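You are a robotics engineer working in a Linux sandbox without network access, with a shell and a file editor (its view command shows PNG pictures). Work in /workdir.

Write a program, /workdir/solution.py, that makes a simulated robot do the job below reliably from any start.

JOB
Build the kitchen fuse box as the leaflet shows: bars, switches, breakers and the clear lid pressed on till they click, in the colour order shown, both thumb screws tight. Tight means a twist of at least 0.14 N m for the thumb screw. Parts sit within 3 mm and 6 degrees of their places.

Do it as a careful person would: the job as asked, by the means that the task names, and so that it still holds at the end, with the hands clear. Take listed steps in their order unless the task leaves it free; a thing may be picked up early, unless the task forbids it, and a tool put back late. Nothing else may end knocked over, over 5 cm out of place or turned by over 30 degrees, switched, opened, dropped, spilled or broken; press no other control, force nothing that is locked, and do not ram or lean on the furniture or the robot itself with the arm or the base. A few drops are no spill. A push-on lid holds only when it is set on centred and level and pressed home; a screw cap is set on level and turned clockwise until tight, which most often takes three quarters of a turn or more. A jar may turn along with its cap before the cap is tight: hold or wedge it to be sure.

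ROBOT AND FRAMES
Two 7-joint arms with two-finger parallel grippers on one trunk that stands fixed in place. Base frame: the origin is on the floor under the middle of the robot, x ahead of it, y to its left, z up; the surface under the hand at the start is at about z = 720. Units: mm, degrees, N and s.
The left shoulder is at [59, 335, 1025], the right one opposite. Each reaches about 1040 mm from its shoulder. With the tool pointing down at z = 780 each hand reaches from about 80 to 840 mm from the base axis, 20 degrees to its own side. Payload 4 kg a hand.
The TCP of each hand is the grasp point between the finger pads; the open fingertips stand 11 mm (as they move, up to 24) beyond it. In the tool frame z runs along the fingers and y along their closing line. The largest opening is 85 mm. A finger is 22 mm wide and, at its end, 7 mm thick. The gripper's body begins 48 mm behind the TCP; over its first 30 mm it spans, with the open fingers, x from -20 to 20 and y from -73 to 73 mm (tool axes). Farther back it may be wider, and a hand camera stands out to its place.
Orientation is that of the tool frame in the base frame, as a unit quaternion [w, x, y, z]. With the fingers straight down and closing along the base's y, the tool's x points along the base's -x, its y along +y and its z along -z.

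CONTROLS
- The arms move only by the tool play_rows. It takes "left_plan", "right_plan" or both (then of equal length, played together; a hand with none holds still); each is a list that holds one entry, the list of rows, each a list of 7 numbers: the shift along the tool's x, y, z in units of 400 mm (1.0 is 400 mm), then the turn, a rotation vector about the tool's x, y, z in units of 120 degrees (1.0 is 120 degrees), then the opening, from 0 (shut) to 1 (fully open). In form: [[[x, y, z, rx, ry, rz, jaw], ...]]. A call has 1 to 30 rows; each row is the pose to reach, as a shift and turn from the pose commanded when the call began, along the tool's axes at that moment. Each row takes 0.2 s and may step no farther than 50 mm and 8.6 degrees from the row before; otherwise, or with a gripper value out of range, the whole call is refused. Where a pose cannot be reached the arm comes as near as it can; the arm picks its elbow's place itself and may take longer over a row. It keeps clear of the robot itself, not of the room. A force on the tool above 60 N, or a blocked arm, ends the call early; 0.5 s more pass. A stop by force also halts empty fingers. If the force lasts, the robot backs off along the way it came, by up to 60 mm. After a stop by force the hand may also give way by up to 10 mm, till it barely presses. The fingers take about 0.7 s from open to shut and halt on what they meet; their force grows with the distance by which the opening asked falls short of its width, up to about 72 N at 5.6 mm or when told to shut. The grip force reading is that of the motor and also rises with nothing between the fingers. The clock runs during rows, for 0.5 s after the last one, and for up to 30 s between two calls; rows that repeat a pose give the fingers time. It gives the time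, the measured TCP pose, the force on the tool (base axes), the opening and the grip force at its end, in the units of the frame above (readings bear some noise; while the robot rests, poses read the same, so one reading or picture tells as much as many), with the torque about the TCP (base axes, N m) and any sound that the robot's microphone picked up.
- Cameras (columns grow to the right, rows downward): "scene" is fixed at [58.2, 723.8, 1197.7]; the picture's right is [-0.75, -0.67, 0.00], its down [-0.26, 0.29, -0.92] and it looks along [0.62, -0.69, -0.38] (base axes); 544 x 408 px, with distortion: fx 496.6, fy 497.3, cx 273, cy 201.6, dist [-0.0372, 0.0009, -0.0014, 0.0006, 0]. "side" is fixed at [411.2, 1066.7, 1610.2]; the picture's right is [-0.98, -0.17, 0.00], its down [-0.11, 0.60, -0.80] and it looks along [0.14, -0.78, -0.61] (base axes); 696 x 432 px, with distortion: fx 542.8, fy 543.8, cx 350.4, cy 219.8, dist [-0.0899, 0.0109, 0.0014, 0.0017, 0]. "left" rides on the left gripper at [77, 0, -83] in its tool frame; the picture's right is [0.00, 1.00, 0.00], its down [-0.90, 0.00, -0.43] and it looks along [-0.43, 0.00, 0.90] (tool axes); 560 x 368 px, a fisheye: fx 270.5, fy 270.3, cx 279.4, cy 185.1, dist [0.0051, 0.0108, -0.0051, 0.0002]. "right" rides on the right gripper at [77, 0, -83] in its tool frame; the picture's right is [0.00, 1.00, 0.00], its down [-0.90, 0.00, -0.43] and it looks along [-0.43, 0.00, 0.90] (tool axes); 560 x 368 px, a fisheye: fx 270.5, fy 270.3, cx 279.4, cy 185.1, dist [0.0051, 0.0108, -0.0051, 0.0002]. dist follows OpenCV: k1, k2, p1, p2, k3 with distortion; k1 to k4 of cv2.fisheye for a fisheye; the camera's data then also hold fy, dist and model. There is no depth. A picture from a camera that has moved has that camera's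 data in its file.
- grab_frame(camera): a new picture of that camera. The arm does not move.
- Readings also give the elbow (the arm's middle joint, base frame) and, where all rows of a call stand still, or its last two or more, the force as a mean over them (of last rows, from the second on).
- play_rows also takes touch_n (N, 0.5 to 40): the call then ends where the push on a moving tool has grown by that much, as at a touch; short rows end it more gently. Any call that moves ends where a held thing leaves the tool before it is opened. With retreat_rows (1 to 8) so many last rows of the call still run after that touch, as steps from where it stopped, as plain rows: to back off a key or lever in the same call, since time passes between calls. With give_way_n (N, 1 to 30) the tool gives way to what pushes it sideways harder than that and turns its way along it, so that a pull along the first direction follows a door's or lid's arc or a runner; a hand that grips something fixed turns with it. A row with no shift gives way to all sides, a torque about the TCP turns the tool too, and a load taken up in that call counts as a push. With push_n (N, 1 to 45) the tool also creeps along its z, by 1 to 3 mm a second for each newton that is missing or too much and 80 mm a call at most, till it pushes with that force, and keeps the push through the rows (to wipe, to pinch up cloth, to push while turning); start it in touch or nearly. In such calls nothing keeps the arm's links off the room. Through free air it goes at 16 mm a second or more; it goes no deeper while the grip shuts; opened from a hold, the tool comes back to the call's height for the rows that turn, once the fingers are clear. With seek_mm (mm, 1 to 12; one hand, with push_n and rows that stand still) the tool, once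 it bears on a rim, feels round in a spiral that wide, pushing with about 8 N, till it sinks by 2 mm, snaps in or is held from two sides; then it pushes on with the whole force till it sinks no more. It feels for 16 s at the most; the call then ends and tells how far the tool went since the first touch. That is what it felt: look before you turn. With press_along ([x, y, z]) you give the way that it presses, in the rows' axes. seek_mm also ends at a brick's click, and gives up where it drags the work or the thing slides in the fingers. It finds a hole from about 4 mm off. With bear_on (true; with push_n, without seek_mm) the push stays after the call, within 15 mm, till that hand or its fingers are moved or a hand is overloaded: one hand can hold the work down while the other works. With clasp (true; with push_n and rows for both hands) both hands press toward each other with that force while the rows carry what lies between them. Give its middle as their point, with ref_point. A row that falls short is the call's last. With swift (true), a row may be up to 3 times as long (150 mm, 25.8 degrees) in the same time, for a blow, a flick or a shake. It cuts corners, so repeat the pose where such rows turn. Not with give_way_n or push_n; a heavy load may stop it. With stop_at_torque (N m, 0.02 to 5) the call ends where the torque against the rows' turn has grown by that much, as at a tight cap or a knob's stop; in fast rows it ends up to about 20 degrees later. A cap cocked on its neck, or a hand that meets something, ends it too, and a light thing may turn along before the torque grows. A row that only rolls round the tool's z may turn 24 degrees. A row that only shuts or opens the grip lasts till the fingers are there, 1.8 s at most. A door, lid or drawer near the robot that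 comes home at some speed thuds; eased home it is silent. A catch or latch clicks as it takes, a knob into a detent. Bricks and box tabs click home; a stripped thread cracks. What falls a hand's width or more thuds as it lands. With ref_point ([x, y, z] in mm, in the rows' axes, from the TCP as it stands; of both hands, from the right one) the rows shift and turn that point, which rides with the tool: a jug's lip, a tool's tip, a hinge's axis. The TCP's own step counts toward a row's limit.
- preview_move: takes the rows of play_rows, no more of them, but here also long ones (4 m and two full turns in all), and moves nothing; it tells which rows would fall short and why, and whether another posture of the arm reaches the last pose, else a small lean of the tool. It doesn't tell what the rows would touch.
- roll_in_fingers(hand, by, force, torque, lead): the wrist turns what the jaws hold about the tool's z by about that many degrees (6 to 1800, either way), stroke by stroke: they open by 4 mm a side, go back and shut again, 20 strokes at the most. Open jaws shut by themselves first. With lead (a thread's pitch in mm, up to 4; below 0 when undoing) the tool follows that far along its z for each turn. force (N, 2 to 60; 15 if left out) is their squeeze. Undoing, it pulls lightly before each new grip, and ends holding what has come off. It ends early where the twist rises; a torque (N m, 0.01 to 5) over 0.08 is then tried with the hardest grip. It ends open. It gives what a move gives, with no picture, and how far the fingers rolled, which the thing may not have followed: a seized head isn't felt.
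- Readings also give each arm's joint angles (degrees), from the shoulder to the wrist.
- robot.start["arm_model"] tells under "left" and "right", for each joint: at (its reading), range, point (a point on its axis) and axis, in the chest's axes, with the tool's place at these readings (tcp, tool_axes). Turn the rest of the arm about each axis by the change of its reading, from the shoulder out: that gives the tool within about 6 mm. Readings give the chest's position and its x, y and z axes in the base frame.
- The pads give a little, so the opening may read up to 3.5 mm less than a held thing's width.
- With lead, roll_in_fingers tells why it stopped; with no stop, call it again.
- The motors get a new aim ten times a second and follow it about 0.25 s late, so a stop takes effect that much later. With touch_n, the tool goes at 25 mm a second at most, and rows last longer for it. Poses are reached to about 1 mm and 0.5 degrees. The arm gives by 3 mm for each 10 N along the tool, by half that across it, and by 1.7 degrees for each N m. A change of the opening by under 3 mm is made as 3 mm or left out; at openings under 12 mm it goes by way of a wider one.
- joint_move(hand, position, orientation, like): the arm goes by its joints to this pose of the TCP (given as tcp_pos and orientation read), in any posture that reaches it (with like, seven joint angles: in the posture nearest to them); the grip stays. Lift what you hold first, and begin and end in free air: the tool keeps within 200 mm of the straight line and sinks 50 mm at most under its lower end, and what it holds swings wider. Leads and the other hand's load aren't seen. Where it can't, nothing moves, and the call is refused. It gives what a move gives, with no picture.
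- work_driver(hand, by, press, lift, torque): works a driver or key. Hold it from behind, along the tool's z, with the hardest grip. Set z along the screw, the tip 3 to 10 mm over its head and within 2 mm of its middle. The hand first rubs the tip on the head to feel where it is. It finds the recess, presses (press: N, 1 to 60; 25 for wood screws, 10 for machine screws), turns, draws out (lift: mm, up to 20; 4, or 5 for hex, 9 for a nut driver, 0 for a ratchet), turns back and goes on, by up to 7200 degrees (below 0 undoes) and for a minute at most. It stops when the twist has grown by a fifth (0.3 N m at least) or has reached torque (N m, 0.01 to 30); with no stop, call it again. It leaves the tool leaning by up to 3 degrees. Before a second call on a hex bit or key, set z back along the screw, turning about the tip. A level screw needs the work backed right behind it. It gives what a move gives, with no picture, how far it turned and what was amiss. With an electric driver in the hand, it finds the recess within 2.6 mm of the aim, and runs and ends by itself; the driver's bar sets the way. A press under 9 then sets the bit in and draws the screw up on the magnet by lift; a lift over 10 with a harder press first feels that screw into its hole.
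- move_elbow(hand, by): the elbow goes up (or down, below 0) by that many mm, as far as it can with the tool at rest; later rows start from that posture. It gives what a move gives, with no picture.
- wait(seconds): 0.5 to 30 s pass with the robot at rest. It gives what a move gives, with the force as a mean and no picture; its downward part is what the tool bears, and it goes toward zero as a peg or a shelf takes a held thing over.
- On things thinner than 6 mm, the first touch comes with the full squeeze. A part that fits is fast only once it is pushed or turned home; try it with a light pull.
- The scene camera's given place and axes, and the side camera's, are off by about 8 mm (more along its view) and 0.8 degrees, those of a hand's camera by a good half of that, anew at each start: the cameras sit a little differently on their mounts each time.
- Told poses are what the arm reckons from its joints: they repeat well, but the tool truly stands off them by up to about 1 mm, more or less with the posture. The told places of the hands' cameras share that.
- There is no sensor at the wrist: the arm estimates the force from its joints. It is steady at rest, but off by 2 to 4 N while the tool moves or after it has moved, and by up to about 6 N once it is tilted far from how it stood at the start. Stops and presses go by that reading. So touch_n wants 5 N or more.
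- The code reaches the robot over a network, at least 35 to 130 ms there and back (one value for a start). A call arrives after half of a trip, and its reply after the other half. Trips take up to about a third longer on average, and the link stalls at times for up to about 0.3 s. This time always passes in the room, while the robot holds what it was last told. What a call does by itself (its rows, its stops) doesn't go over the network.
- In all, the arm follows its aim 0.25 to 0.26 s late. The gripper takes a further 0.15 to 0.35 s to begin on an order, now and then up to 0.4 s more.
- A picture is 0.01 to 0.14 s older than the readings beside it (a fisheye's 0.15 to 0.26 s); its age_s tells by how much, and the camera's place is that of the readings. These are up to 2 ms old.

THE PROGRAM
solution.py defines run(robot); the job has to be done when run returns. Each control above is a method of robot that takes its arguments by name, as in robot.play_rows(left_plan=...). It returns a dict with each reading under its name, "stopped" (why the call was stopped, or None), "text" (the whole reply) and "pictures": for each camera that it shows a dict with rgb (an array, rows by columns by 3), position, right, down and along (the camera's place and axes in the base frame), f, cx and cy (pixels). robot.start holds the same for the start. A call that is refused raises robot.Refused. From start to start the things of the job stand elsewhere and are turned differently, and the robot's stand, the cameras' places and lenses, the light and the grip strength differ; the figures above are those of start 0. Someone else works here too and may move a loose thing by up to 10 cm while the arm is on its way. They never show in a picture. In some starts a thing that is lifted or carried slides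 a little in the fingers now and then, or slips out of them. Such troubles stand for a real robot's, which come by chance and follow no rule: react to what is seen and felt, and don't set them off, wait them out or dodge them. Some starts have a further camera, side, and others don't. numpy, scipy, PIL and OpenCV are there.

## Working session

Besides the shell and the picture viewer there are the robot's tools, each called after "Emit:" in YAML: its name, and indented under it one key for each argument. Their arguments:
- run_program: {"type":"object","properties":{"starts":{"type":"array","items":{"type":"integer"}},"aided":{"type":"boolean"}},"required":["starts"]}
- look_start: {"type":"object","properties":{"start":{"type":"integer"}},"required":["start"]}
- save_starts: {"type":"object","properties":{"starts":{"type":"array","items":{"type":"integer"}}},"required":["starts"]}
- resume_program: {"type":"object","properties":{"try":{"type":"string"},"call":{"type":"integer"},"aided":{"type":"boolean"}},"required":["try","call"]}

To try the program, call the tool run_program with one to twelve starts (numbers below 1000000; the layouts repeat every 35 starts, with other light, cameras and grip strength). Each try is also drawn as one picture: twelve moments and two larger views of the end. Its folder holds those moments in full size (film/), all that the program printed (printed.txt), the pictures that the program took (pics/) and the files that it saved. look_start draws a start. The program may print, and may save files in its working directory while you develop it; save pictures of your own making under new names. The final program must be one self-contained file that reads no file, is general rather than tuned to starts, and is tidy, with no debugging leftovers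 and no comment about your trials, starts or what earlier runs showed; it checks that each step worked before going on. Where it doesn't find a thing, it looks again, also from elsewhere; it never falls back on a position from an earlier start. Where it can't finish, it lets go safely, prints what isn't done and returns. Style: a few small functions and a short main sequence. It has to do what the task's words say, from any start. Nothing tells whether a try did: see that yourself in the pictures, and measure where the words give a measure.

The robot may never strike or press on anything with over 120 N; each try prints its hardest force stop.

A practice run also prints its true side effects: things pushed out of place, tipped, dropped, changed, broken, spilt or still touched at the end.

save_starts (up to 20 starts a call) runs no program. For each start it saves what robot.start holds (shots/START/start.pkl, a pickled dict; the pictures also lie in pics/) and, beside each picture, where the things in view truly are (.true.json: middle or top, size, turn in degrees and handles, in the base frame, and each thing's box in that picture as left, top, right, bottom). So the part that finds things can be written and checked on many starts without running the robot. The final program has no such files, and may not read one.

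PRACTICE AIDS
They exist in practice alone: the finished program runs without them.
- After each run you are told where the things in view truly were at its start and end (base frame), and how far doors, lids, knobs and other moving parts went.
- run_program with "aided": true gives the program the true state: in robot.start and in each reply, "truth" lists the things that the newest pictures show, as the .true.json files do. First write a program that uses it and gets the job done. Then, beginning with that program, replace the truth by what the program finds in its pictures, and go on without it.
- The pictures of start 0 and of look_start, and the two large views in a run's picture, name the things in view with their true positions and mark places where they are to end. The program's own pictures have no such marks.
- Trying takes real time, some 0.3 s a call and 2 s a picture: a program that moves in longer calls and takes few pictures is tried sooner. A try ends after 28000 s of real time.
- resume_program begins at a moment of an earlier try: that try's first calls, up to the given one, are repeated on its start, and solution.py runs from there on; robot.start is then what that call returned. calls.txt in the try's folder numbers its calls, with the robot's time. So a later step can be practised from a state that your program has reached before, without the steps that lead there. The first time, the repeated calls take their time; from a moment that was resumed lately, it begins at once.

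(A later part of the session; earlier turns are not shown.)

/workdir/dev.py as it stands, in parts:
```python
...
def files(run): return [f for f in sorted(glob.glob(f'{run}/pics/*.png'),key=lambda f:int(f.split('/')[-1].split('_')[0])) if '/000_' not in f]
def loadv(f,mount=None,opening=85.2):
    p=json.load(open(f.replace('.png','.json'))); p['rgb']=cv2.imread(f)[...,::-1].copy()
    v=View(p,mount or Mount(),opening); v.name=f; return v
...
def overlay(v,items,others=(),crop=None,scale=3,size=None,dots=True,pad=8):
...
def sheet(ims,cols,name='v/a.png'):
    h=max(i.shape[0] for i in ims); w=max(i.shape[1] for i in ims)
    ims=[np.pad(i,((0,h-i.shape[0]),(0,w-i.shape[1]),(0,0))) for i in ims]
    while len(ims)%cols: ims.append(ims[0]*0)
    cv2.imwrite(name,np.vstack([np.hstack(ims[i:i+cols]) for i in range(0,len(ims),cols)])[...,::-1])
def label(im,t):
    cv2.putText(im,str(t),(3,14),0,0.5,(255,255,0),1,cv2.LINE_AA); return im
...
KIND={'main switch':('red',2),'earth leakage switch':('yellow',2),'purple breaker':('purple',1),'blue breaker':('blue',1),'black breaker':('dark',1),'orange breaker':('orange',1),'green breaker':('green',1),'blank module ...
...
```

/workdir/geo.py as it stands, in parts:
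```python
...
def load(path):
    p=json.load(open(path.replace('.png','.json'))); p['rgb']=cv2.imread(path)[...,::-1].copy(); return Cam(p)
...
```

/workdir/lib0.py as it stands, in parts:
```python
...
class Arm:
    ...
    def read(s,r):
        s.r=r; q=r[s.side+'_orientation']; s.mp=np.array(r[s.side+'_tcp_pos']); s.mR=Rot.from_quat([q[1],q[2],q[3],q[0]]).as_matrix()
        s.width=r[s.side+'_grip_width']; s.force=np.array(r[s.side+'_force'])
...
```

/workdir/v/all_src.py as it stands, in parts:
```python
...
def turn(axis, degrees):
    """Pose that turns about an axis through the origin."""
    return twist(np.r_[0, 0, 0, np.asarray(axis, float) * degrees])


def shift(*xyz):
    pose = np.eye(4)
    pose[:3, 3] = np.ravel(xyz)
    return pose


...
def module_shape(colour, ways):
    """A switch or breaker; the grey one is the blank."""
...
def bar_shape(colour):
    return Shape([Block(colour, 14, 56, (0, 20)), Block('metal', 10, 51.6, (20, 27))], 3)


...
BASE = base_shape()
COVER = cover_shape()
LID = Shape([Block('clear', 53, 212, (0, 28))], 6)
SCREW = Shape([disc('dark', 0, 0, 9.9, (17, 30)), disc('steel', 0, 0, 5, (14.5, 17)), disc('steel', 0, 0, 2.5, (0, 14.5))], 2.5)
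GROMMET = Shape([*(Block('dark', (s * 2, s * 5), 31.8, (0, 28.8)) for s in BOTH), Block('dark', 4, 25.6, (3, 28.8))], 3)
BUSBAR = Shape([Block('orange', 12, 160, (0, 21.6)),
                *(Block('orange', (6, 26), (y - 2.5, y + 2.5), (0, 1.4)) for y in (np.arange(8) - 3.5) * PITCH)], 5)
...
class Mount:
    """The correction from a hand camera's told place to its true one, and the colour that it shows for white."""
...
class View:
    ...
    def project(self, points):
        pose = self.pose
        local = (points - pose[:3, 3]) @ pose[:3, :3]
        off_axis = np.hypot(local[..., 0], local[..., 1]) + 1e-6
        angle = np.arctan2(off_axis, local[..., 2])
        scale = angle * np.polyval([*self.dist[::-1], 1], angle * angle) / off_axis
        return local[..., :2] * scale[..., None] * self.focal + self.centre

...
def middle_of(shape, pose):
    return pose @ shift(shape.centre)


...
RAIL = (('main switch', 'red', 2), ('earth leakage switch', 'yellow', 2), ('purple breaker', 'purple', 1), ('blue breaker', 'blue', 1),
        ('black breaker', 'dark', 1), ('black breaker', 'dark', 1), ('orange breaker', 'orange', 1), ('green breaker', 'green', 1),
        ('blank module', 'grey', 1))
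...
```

```bash
cd /workdir; cat > rl.py <<'E'
exec(open('/workdir/dev.py').read())
SH={'grommet':GROMMET,'thumb screw':SCREW,'cover':COVER,'clear lid':LID,'busbar':BUSBAR,'blue bar':bar_shape('blue'),'green bar':bar_shape('green'),**{k:module_shape(*v) for k,v in KIND.items()}}
NAMES=['grommet']*3+['blue bar','green bar','busbar']+[r[0] for r in RAIL]+['cover','thumb screw','thumb screw','clear lid']
class Run:
    def __init__(s,name):
        s.dir=glob.glob(f'/workdir/runs/{name}')[0]; s.log,s.data=pickle.load(open(s.dir+'/log.pkl','rb')); s.looks={d[1]:d for d in s.data if d[0]=='look'}
    def of(s,tag): return [d for d in s.data if d[0]==tag]
    def view(s,n):
        _,_,side,d,truth=s.looks[n]; m=Mount(); m.error,m.white=d['error'],d['white']; v=loadv(f'{s.dir}/pics/{n:03d}_{side}.png',m,d['opening']); v.truth=truth; v.n=n; v.side=side; return v
def state_things(st,but=()):
    loads=[a['load'] for a in st['arms']]
    return [(BASE,st['box'])]+[(SH[NAMES[i]],p[0]) for i,p in enumerate(st['parts']) if p[0] is not None and i not in but and i not in loads]
E
cat > t29.py <<'E'
exec(open('/workdir/rl.py').read())
ims=[]
for name,ns in (('017_start2',(122,126,163,222)),('017_start1',(126,202,218,324))):
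    r=Run(name)
    for d in r.of('load'):
        if d[1] in ns:
            v=r.view(d[1]); s=SH[d[2]]; c=v.project(middle_of(s,v.tool@d[3])[:3,3]); R=(110 if 'blank' in d[2] else 55); crop=(*(c-R).astype(int),*(c+R).astype(int))
            ims.append(np.vstack([label(overlay(v,[(s,v.tool@h)],crop=crop,size=(230,230),dots=k>0),f'{d[1]} '+['','before','after'][k]) for k,h in enumerate((d[3],d[3],d[4]))]))
sheet(ims,8)
E
python3 t29.py
```

```text
Traceback (most recent call last):
  File "/workdir/t29.py", line 7, in <module>
    v=r.view(d[1]); s=SH[d[2]]; c=v.project(middle_of(s,v.tool@d[3])[:3,3]); R=(110 if 'blank' in d[2] else 55); crop=(*(c-R).astype(int),*(c+R).astype(int))
  File "<string>", line 9, in view
  File "<string>", line 8, in loadv
FileNotFoundError: [Errno 2] No such file or directory: '/workdir/runs/017_start2/pics/126_left.json'
```

View /workdir/v/a.png

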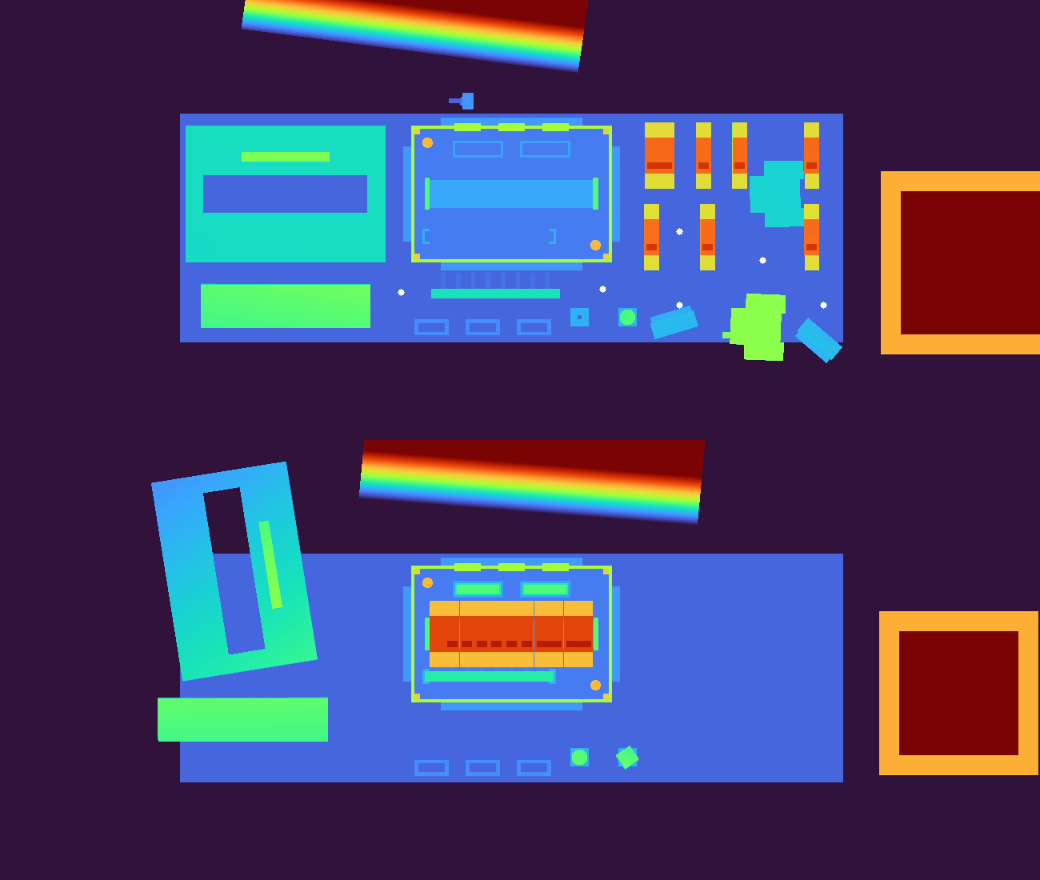

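```bash
cd /workdir; for r in 017_start1 017_start2; do ls runs/$r/pics | grep png | tr '\n' ' '; echo; done; df -h /workdir | tail -1; du -sh runs/017*
```

```text
000_left.png 000_right.png 000_scene.png 000_side.png 012_left.png 019_left.png 022_left.png 028_left.png 033_left.png 040_left.png 049_right.png 054_right.png 057_right.png 061_right.png 066_right.png 073_right.png 077_right.png 081_right.png 089_right.png 096_right.png 101_right.png 111_left.png 114_left.png 122_left.png 126_left.png 133_left.png 141_right.png 152_right.png 157_right.png 169_right.png 178_left.png 187_left.png 191_left.png 199_left.png 208_right.png 213_right.png 217_right.png 226_left.png 236_left.png 245_left.png 254_left.png 258_left.png 265_left.png 268_left.png 272_left.png 277_left.png 280_left.png 283_left.png 289_left.png 292_left.png 297_left.png 301_left.png 306_left.png 309_left.png 314_left.png 324_right.png 328_right.png 331_right.png 336_right.png 339_right.png 345_right.png 355_left.png 367_left.png 
000_left.png 000_right.png 000_scene.png 000_side.png 010_left.png 015_left.png 019_left.png 025_left.png 029_left.png 037_left.png 049_right.png 054_right.png 057_right.png 061_right.png 066_right.png 073_right.png 077_right.png 083_right.png 091_right.png 096_right.png 103_right.png 111_left.png 115_left.png 122_left.png 129_left.png 133_left.png 137_left.png 148_left.png 152_left.png 169_left.png 177_right.png 188_right.png 192_right.png 201_right.png 208_left.png 214_left.png 219_left.png 224_right.png 233_right.png 246_left.png 257_left.png 261_left.png 286_left.png 296_right.png 306_right.png 309_right.png 312_right.png 316_right.png 319_right.png 324_right.png 327_right.png 332_right.png 338_right.png 342_right.png 345_right.png 351_right.png 358_right.png 367_right.png 371_right.png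 377_right.png 381_right.png 386_right.png 391_right.png 401_left.png 406_left.png 409_left.png 414_left.png 417_left.png 422_left.png 430_right.png 435_right.png 438_right.png 443_right.png 446_right.png 452_right.png 458_left.png 461_left.png 465_left.png 468_left.png 473_left.png 476_left.png 482_right.png 486_right.png 490_right.png 494_right.png 499_right.png 503_right.png 512_right.png 516_right.png 521_right.png 524_right.png 529_right.png 532_right.png 537_left.png 541_left.png 546_left.png 550_left.png 555_left.png 558_left.png 563_right.png 567_right.png 572_right.png 579_right.png 583_right.png 587_right.png 593_right.png 597_right.png 601_right.png 604_right.png 607_right.png 610_right.png 
/dev/vda        252G  2.2G   79G   3% /
24M	runs/017_start1
40M	runs/017_start2
```

```bash
cd /workdir; python3 - <<'E'
s=open('rl.py').read()
s=s.replace("v=loadv(f'{s.dir}/pics/{n:03d}_{side}.png',m,d['opening'])","v=loadv(files(s.dir)[sorted(s.looks).index(n)-len(s.looks)],m,d['opening']); assert np.abs(v.told-d['told']).max()<.3")
open('rl.py','w').write(s)
E
python3 t29.py
```

```text
(no output)
```

View /workdir/v/a.png

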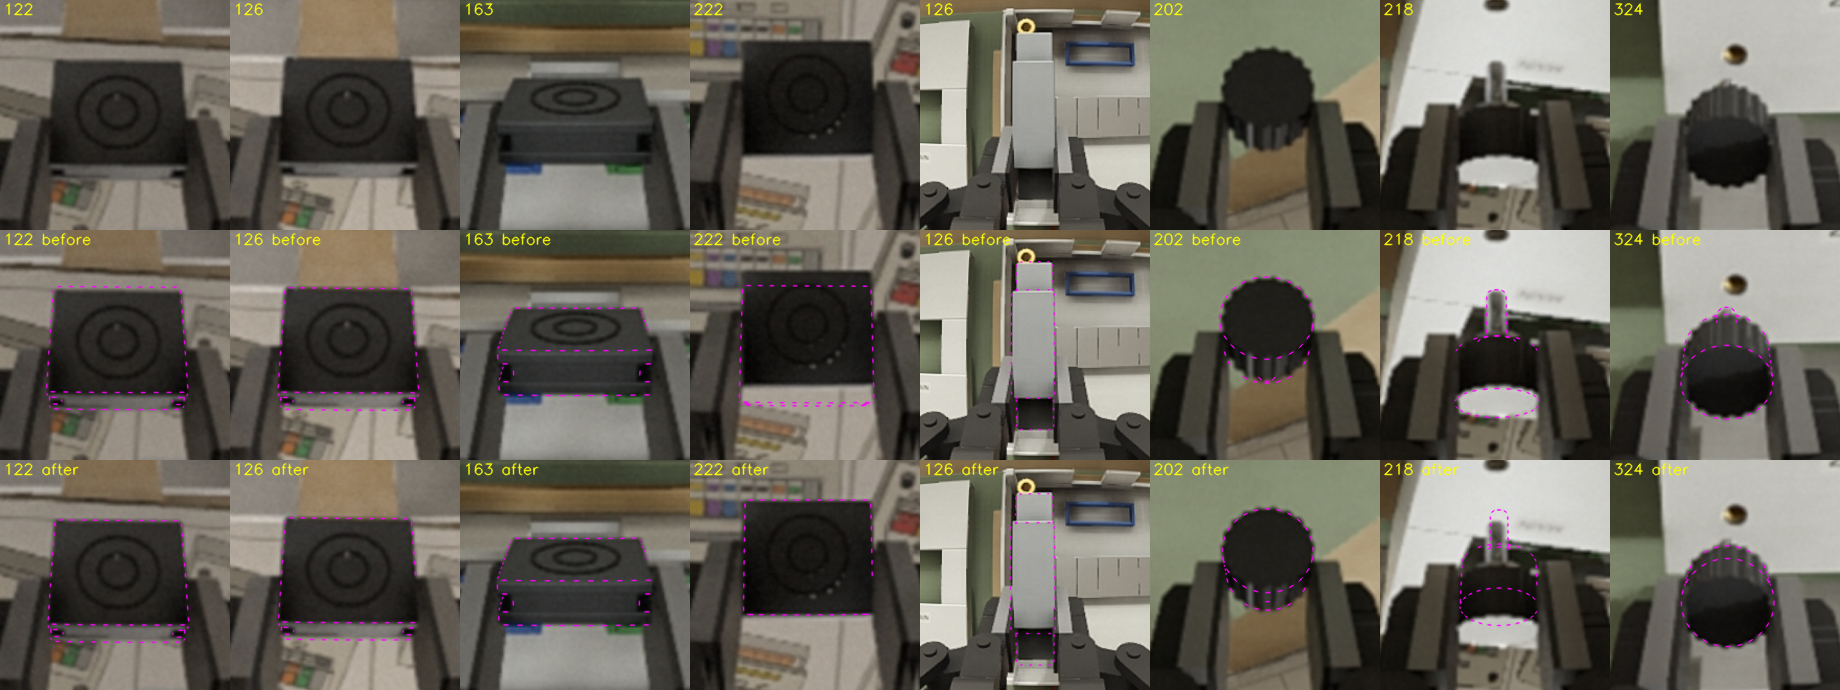

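```bash
cd /workdir; cat > t30.py <<'E'
exec(open('/workdir/rl.py').read())
r=Run('017_start2'); ims=[]
st=[d for d in r.of('state') if d[1]==187][0][3]; P=st['parts'][2][0]
st2=[d for d in r.of('state') if d[1]==204][0][3]; P2=st2['parts'][2][0]
for n in sorted(r.looks):
    if 171<n<=212:
        v=r.view(n); T=P if n<=192 else P2 if n>204 else v.tool@[d for d in r.of('load') if d[1]==n][0][4]
        c=v.project(middle_of(GROMMET,T)[:3,3]); R=50 if n==200 else 36; crop=(*(c-R).astype(int),*(c+R).astype(int)); v.rgb=255*(v.rgb/160).clip(0,1)**.8
        ims.append(np.vstack([label(overlay(v,[(GROMMET,h)],crop=crop,size=(290,290),dots=k>0),f'{n} '+['','as taken','reversed'][k]) for k,h in enumerate((T,T,T@shift(0,0,14.4)@turn(X,180)@shift(0,0,-14.4)))]))
sheet(ims,8)
E
python3 t30.py
```

```text
(no output)
```

View /workdir/v/a.png

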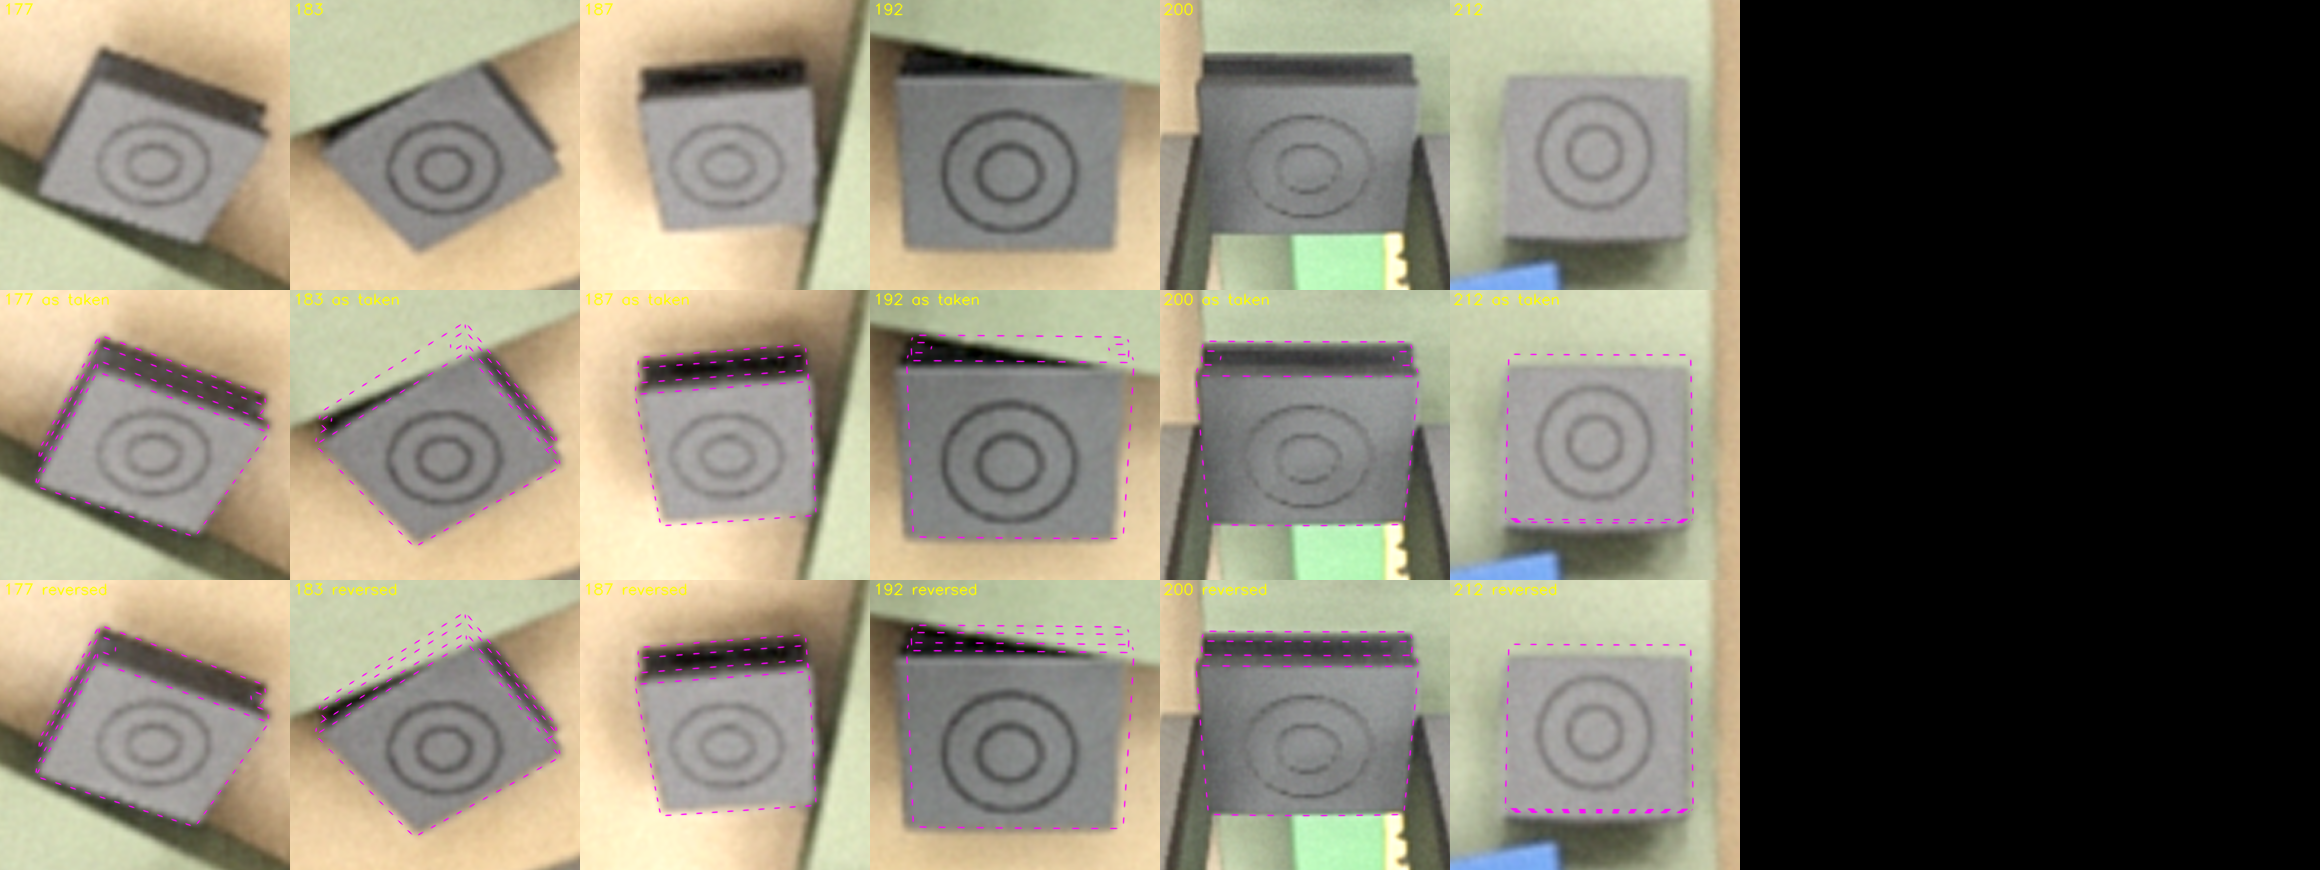

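```bash
cd /workdir && ls && wc -l src/*.py tail.py && cat mk.sh && cat src/a_geom.py src/b_parts.py
```

```text
005_start0_ba.pkl
011_start0_ba.pkl
ba.py
crop.py
dev.py
dimfit.py
e1.py
e2.py
e3.py
e4.py
exp_common.py
geo.py
lib0.py
meas.py
mk.sh
mock.py
mont.py
o2.py
o3.py
o4.py
o5.py
ortho.py
pics
rl.py
runs
shots
solution.py
src
start0
summ.py
t1.py
t10.py
t11.py
t12.py
t13.py
t14.py
t15.py
t16.py
t17.py
t18.py
t19.py
t2.py
t20.py
t21.py
t22.py
t23.py
t24.py
t25.py
t26.py
t27.py
t28.py
t29.py
t3.py
t30.py
t4.py
t5.py
t6.py
t7.py
t8.py
t9.py
tail.py
v
  178 src/a_geom.py
   96 src/b_parts.py
  157 src/c_view.py
   59 src/d_kin.py
   89 src/e_arm.py
  310 src/f_bench.py
  184 src/h_plan.py
   74 src/i_kit.py
  198 src/j_world.py
  171 src/k_skills.py
   68 src/l_main.py
   96 tail.py
 1680 total
#!/bin/bash
# mk.sh 'OPT.update(...)' -> solution.py with dev tail ; mk.sh final -> plain
cd /workdir
if [ "$1" = final ]; then cat src/*.py > solution.py; else (cat src/*.py; sed "s|^#OPTS|$1|" tail.py) > solution.py; fi
python3 -c "import ast;ast.parse(open('/workdir/solution.py').read())" && wc -l solution.py
"""Builds the kitchen fuse box from its kit, finding every part with the two hand cameras."""
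import collections
import functools
import itertools

import cv2
import numpy as np
from scipy.linalg import block_diag
from scipy.spatial.transform import Rotation

# ---------------------------------------------------------------- poses (4 x 4, mm and degrees)

X, Y, Z = np.eye(3)
SAME, BOTH = np.eye(4), (1, -1)
CORNERS = np.array(list(itertools.product(BOTH, repeat=3)))


def turn(axis, degrees):
    """Pose that turns about an axis through the origin."""
    return twist(np.r_[0, 0, 0, np.asarray(axis, float) * degrees])


def shift(*xyz):
    pose = np.eye(4)
    pose[:3, 3] = np.ravel(xyz)
    return pose


def twist(steps):
    """Poses from shifts and rotation vectors, six numbers each."""
    steps = np.asarray(steps, float)
    poses = np.broadcast_to(np.eye(4), steps.shape[:-1] + (4, 4)).copy()
    poses[..., :3, :3] = Rotation.from_rotvec(steps[..., 3:], degrees=True).as_matrix()
    poses[..., :3, 3] = steps[..., :3]
    return poses


def untwist(pose):
    return np.concatenate([pose[..., :3, 3], Rotation.from_matrix(pose[..., :3, :3]).as_rotvec(degrees=True)], -1)


def nudge(pose, steps):
    """The pose shifted along, and turned on the spot about, the base axes."""
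    moves = twist(steps)
    out = moves @ pose
    out[..., :3, 3] = pose[..., :3, 3] + moves[..., :3, 3]
    return out


def apart(pose, other):
    """The step that nudges the other pose on to this one."""
    step = untwist(pose @ inv(other))
    step[..., :3] = pose[..., :3, 3] - other[..., :3, 3]
    return step


def carry(pose, points):
    return points @ np.swapaxes(pose[..., :3, :3], -1, -2) + pose[..., None, :3, 3]


def unit(vectors):
    return vectors / (norm(vectors)[..., None] + 1e-9)


def norm(vectors):
    return np.sqrt((vectors * vectors).sum(-1))


inv = np.linalg.inv


# ---------------------------------------------------------------- shapes

class Block:
    """A coloured cuboid, or the upright cylinder within it."""

    def __init__(self, colour, x, y, z, round_=False):
        spans = np.array([(-s / 2, s / 2) if np.isscalar(s) else sorted(s) for s in (x, y, z)], float)
        self.colour, self.round = colour, round_
        self.mid, self.half = spans.mean(1), (spans[:, 1] - spans[:, 0]) / 2

    def holds(self, points):
        reach = np.abs(points - self.mid) / self.half
        return (reach.max(-1) < 1) & ((norm(reach[..., :2]) < 1) | (not self.round))

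    def ring(self, count):
        angles = np.arange(count) * 2 * np.pi / count
        return np.c_[np.cos(angles), np.sin(angles), 0 * angles]

    def edges(self, step):
        """Points on the edges, each with the normals of the two faces that meet there."""
        if self.round:
            radius, ring = self.half[0], self.ring(24)
            for out, up in itertools.product(self.ring(max(8, int(6.3 * radius / step))), (Z, -Z)):
                yield self.mid + out * radius + up * self.half, up, out
            for a, b in zip(ring, np.roll(ring, 1, 0)):
                for along in spread(self.half[2], step):
                    yield self.mid + unit(a + b) * radius + along * Z, a, b
            return
        for axis, a, b in ((X, Y, Z), (Y, Z, X), (Z, X, Y)):
            for s, t, along in itertools.product((1, -1), (1, -1), spread(self.half @ axis, step)):
                yield self.mid + (s * a + t * b) * self.half + along * axis, s * a, t * b

    def faces(self, step):
        """Points on the faces, with their normals."""
        for axis, a, b in ((X, Y, Z), (Y, Z, X), (Z, X, Y))[2 * self.round:]:
            for s, u, v in itertools.product((1, -1), spread(self.half @ a, step), spread(self.half @ b, step)):
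                if not self.round or np.hypot(u, v) < self.half[0]:
                    yield self.mid + s * axis * self.half + u * a + v * b, s * axis
        if self.round:
            for out, up in itertools.product(self.ring(max(6, int(6.3 * self.half[0] / step))), spread(self.half[2], step)):
                yield self.mid + out * self.half[0] + up * Z, out


def spread(half, step):
    """Evenly spread places along a stretch; none on one that is very short."""
    count = max(1, round(2 * half / step)) if half > 0.6 else 0
    return ((np.arange(count) + 0.5) / max(count, 1) * 2 - 1) * half


def disc(colour, x, y, radius, z):
    return Block(colour, (x - radius, x + radius), (y - radius, y + radius), z, True)


class Shape:
    """A union of blocks, with points along the edges and over the faces that show."""

    def __init__(self, blocks, step=4.0):
        self.blocks, self.step = blocks, step
        self.mids, self.halves = np.array([b.mid for b in blocks]), np.array([b.half for b in blocks])
        self.cores = self.halves * [(0.8, 0.8, 1) if b.round else (1, 1, 1) for b in blocks]
        self.low, self.high = (self.mids - self.halves).min(0), (self.mids + self.halves).max(0)
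        self.centre = (self.low + self.high) / 2
        self.corners = (self.mids[:, None] + self.halves[:, None] * CORNERS).reshape(-1, 3)
        if not step:
            return
        edges, faces = [], []
        for index, block in enumerate(blocks):
            at, a, b = np.array(list(block.edges(step))).transpose(1, 0, 2)
            over_a, over_b, beyond = (self.colour_at(at + 0.05 * d, block) for d in (a - b, b - a, a + b))
            thin = (block.half[2] < 0.6) & (a[:, 2] + b[:, 2] < 0)
            shows = (over_a != block.colour) & (over_b != block.colour) & ((over_a == '') | (over_b == '')) & ~thin
            edges.append(np.c_[at, a, b, np.full(len(at), index)][shows])
            at, out = np.array(list(block.faces(step * 1.3))).transpose(1, 0, 2)
            faces.append(np.c_[at, out, np.full(len(at), index)][self.colour_at(at + 0.05 * out, block) == ''])
        edges, faces = np.vstack(edges), np.vstack(faces)
        self.edge, self.edge_a, self.edge_b, self.edge_block = edges[:, :3], edges[:, 3:6], edges[:, 6:9], edges[:, 9].astype(int)
        self.edge_along = unit(np.cross(self.edge_a, self.edge_b))
        self.edge_group = 3 * self.edge_block + np.abs(self.edge_along).argmax(1)
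        self.face, self.face_out, self.face_block = faces[:, :3], faces[:, 3:6], faces[:, 6].astype(int)
        colours = np.array([b.colour for b in blocks])
        self.edge_colour, self.face_colour = colours[self.edge_block], colours[self.face_block]
        self.pieces = {c: Shape([b for b in blocks if b.colour == c], 0) for c in dict.fromkeys(colours)}

    def colour_at(self, points, skip):
        colours = np.full(len(points), '', object)
        for block in self.blocks:
            if block is not skip:
                colours[block.holds(points)] = block.colour
        return colours

    def hides(self, pose, eye, points):
        """Which of the points the shape hides from the eye."""
        origin = (eye - pose[:3, 3]) @ pose[:3, :3]
        slopes = 1 / ((points - eye) @ pose[:3, :3] + 1e-9)
        hidden = crosses(slopes, self.centre[None] - origin, (self.high - self.low)[None] / 2)
        if hidden.any():
            thick = self.cores.min(1) > 0.3
            hidden[hidden] = crosses(slopes[hidden], self.mids[thick] - origin, self.cores[thick] - 0.15)
        return hidden


def crosses(slopes, mids, halves):
    """Which sight lines from the origin pass through any of the cuboids."""
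    enter, leave = 0.0, 0.998
    for slope, mid, half in zip(slopes.T[..., None], mids.T, halves.T):
        enter, leave = np.maximum(enter, mid * slope - half * np.abs(slope)), np.minimum(leave, mid * slope + half * np.abs(slope))
    return (enter < leave).any(-1)


# ---------------------------------------------------------------- the kit
# Every shape has its origin under its middle and lies as it does in the finished box:
# x towards the back wall, y along the rail, z up.

PITCH, SLOT_PITCH, POST = 18.6, 55, np.array([64, 105])
MAT_THICKNESS = 12


def frame(colour, x, y, inner, wall, z):
    """Four walls round an opening."""
    long, wide = inner[0] / 2, inner[1] / 2
    return ([Block(colour, (x + s * long, x + s * (long + wall)), (y - wide - wall, y + wide + wall), z) for s in BOTH]
            + [Block(colour, (x - long, x + long), (y + s * wide, y + s * (wide + wall)), z) for s in BOTH])


def base_shape():
    cuts = np.sort(np.r_[-125, 125, [k * SLOT_PITCH + s * 13.3 for k in (-1, 0, 1) for s in BOTH]])
    blocks = [Block('white', 170, 250, (0, 3)), Block('white', (-85, -82), 250, (3, 40)), Block('white', (82, 85), 250, (3, 14)),
              *(Block('white', (82, 85), span, (14, 40)) for span in cuts.reshape(4, 2)), Block('steel', 35, 11 * PITCH, (3, 10.5)),
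              *frame('blue', 56, 42, (15, 57), 2.8, (3, 9.8)), *frame('green', 56, -42, (15, 57), 2.8, (3, 9.8))]
    for s in BOTH:
        end = 1.5 * PITCH + s * 80.6
        blocks += [Block('white', 164, (s * 122, s * 125), (3, 40)), Block('grey', 39.6, (s * 102.3, s * 108.2), (3, 29.8)),
                   disc('white', *s * POST, 6.6, (3, 41)), disc('brass', *s * POST, 6.6, (41, 55.8)),
                   Block('orange', (-62.3, -43.7), (end, end + s * 2.7), (3, 12))]
        for t in BOTH:
            blocks += [Block('white', (t * 75, t * 81), (s * 115, s * 121), (3, 52)),
                       Block('orange', (t * 6.6 - 53, t * 9.3 - 53), (end - s * 5.6, end), (3, 12))]
    return Shape(blocks, 5)


@functools.cache
def module_shape(colour, ways):
    """A switch or breaker; the grey one is the blank."""
    body, width = 'grey' if colour == 'grey' else 'white', 18 * ways - 0.2
    blocks = [Block(body, 82, width, (4.6, 49)), Block(body, 45, width, (49, 67)),
              *(Block(body, (s * 18, s * 41), width, (0, 4.6)) for s in BOTH)]
    if colour != 'grey':
        blocks += [Block(colour, (-15.8, -8.4), width - 5.4, (67, 76.5)), Block(colour, (2, 21.2), width - 2.6, (67, 67.1)),
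                   *(disc('mark', s * 32, 18 * k - 9 * (ways - 1), 3.4, (49, 49.1)) for s in BOTH for k in range(ways))]
    return Shape(blocks)


def bar_shape(colour):
    return Shape([Block(colour, 14, 56, (0, 20)), Block('metal', 10, 51.6, (20, 27))], 3)


def cover_shape():
    return Shape([*(Block('white', (s * 23.5, s * 85), 250, (16, 18.8)) for s in BOTH),
                  *(Block('white', 47, (s * 102.8, s * 125), (16, 18.8)) for s in BOTH), *frame('white', 0, 0, (164, 244), 3, (0, 16)),
                  Block('grey', (40.5, 52.5), 109, (18.8, 33)), Block('yellow', (-70, -56), (-20, 80), (18.8, 18.9)),
                  *(disc('mark', *s * POST, 2.5, (18.8, 18.9)) for s in BOTH)], 7)


def mat_shape():
    """The mat with its jig and holders, in the frame of the box."""
    blocks = [Block('mat', (-185, 100), 828, (-MAT_THICKNESS, 0))]
    for s in BOTH:
        blocks += [Block('wood', (s * 86, s * 95), 176, (0, 8)), Block('wood', 118, (s * 126, s * 135), (0, 8)),
                   *frame('wood', -154, s * 30 - 115, (6, 6), 8, (0, 12))]
    return Shape(blocks + [wall for y in (-28, 36, 100) for wall in frame('wood', -167, y, (11, 34), 4.2, (0, 6))], 0)


@functools.cache
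def hand_shape(opening):
    """The gripper's pads, links and body in the tool frame."""
    gap, tip = opening / 2, fingertip(opening)
    swing = np.radians(46 * (1 - opening / 85))
    inner = (13.2, -77.5), (gap + 6.7, tip - 44.5)
    outer = (30.6 + 31.5 * np.cos(swing), -86 + 31.5 * np.sin(swing)), (gap + 24.7, tip - 51)
    blocks = [Block('dark', 22, (s * gap, s * (gap + 7)), (tip - 37.5, tip)) for s in BOTH]
    blocks += [Block('dark', 22, (s * (gap + 7), s * (gap + 12)), (tip - 38, tip - 16)) for s in BOTH]
    for s in BOTH:
        blocks.append(Block('dark', 28, (s * (gap + 2), s * (gap + 31)), (tip - 56, tip - 38)))
        for link, width in ((inner, 39), (outer, 28)):
            blocks += [Block('dark', width, (s * (y - 7), s * (y + 7)), (z - 7, z + 7)) for y, z in np.linspace(*link, 6)]
    return Shape(blocks + [Block('dark', 62, 86, (-95, -66))], 0)


def fingertip(opening):
    """How far the fingertips stand beyond the TCP."""
    return np.sqrt(57.5 ** 2 - (opening / 2 - 5.7) ** 2) - 33


MAT = mat_shape()
LEAFLET = Shape([Block('white', (0, 2), 424, (0, 300))], 14)
SURROUNDINGS = Shape([Block('', 900, (s * 700, s * 999), 500) for s in BOTH], 0)
BASE = base_shape()
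COVER = cover_shape()
LID = Shape([Block('clear', 53, 212, (0, 28))], 6)
SCREW = Shape([disc('dark', 0, 0, 9.9, (17, 30)), disc('steel', 0, 0, 5, (14.5, 17)), disc('steel', 0, 0, 2.5, (0, 14.5))], 2.5)
GROMMET = Shape([*(Block('dark', (s * 2, s * 5), 31.8, (0, 28.8)) for s in BOTH), Block('dark', 4, 25.6, (3, 28.8))], 3)
BUSBAR = Shape([Block('orange', 12, 160, (0, 21.6)),
                *(Block('orange', (6, 26), (y - 2.5, y + 2.5), (0, 1.4)) for y in (np.arange(8) - 3.5) * PITCH)], 5)
```

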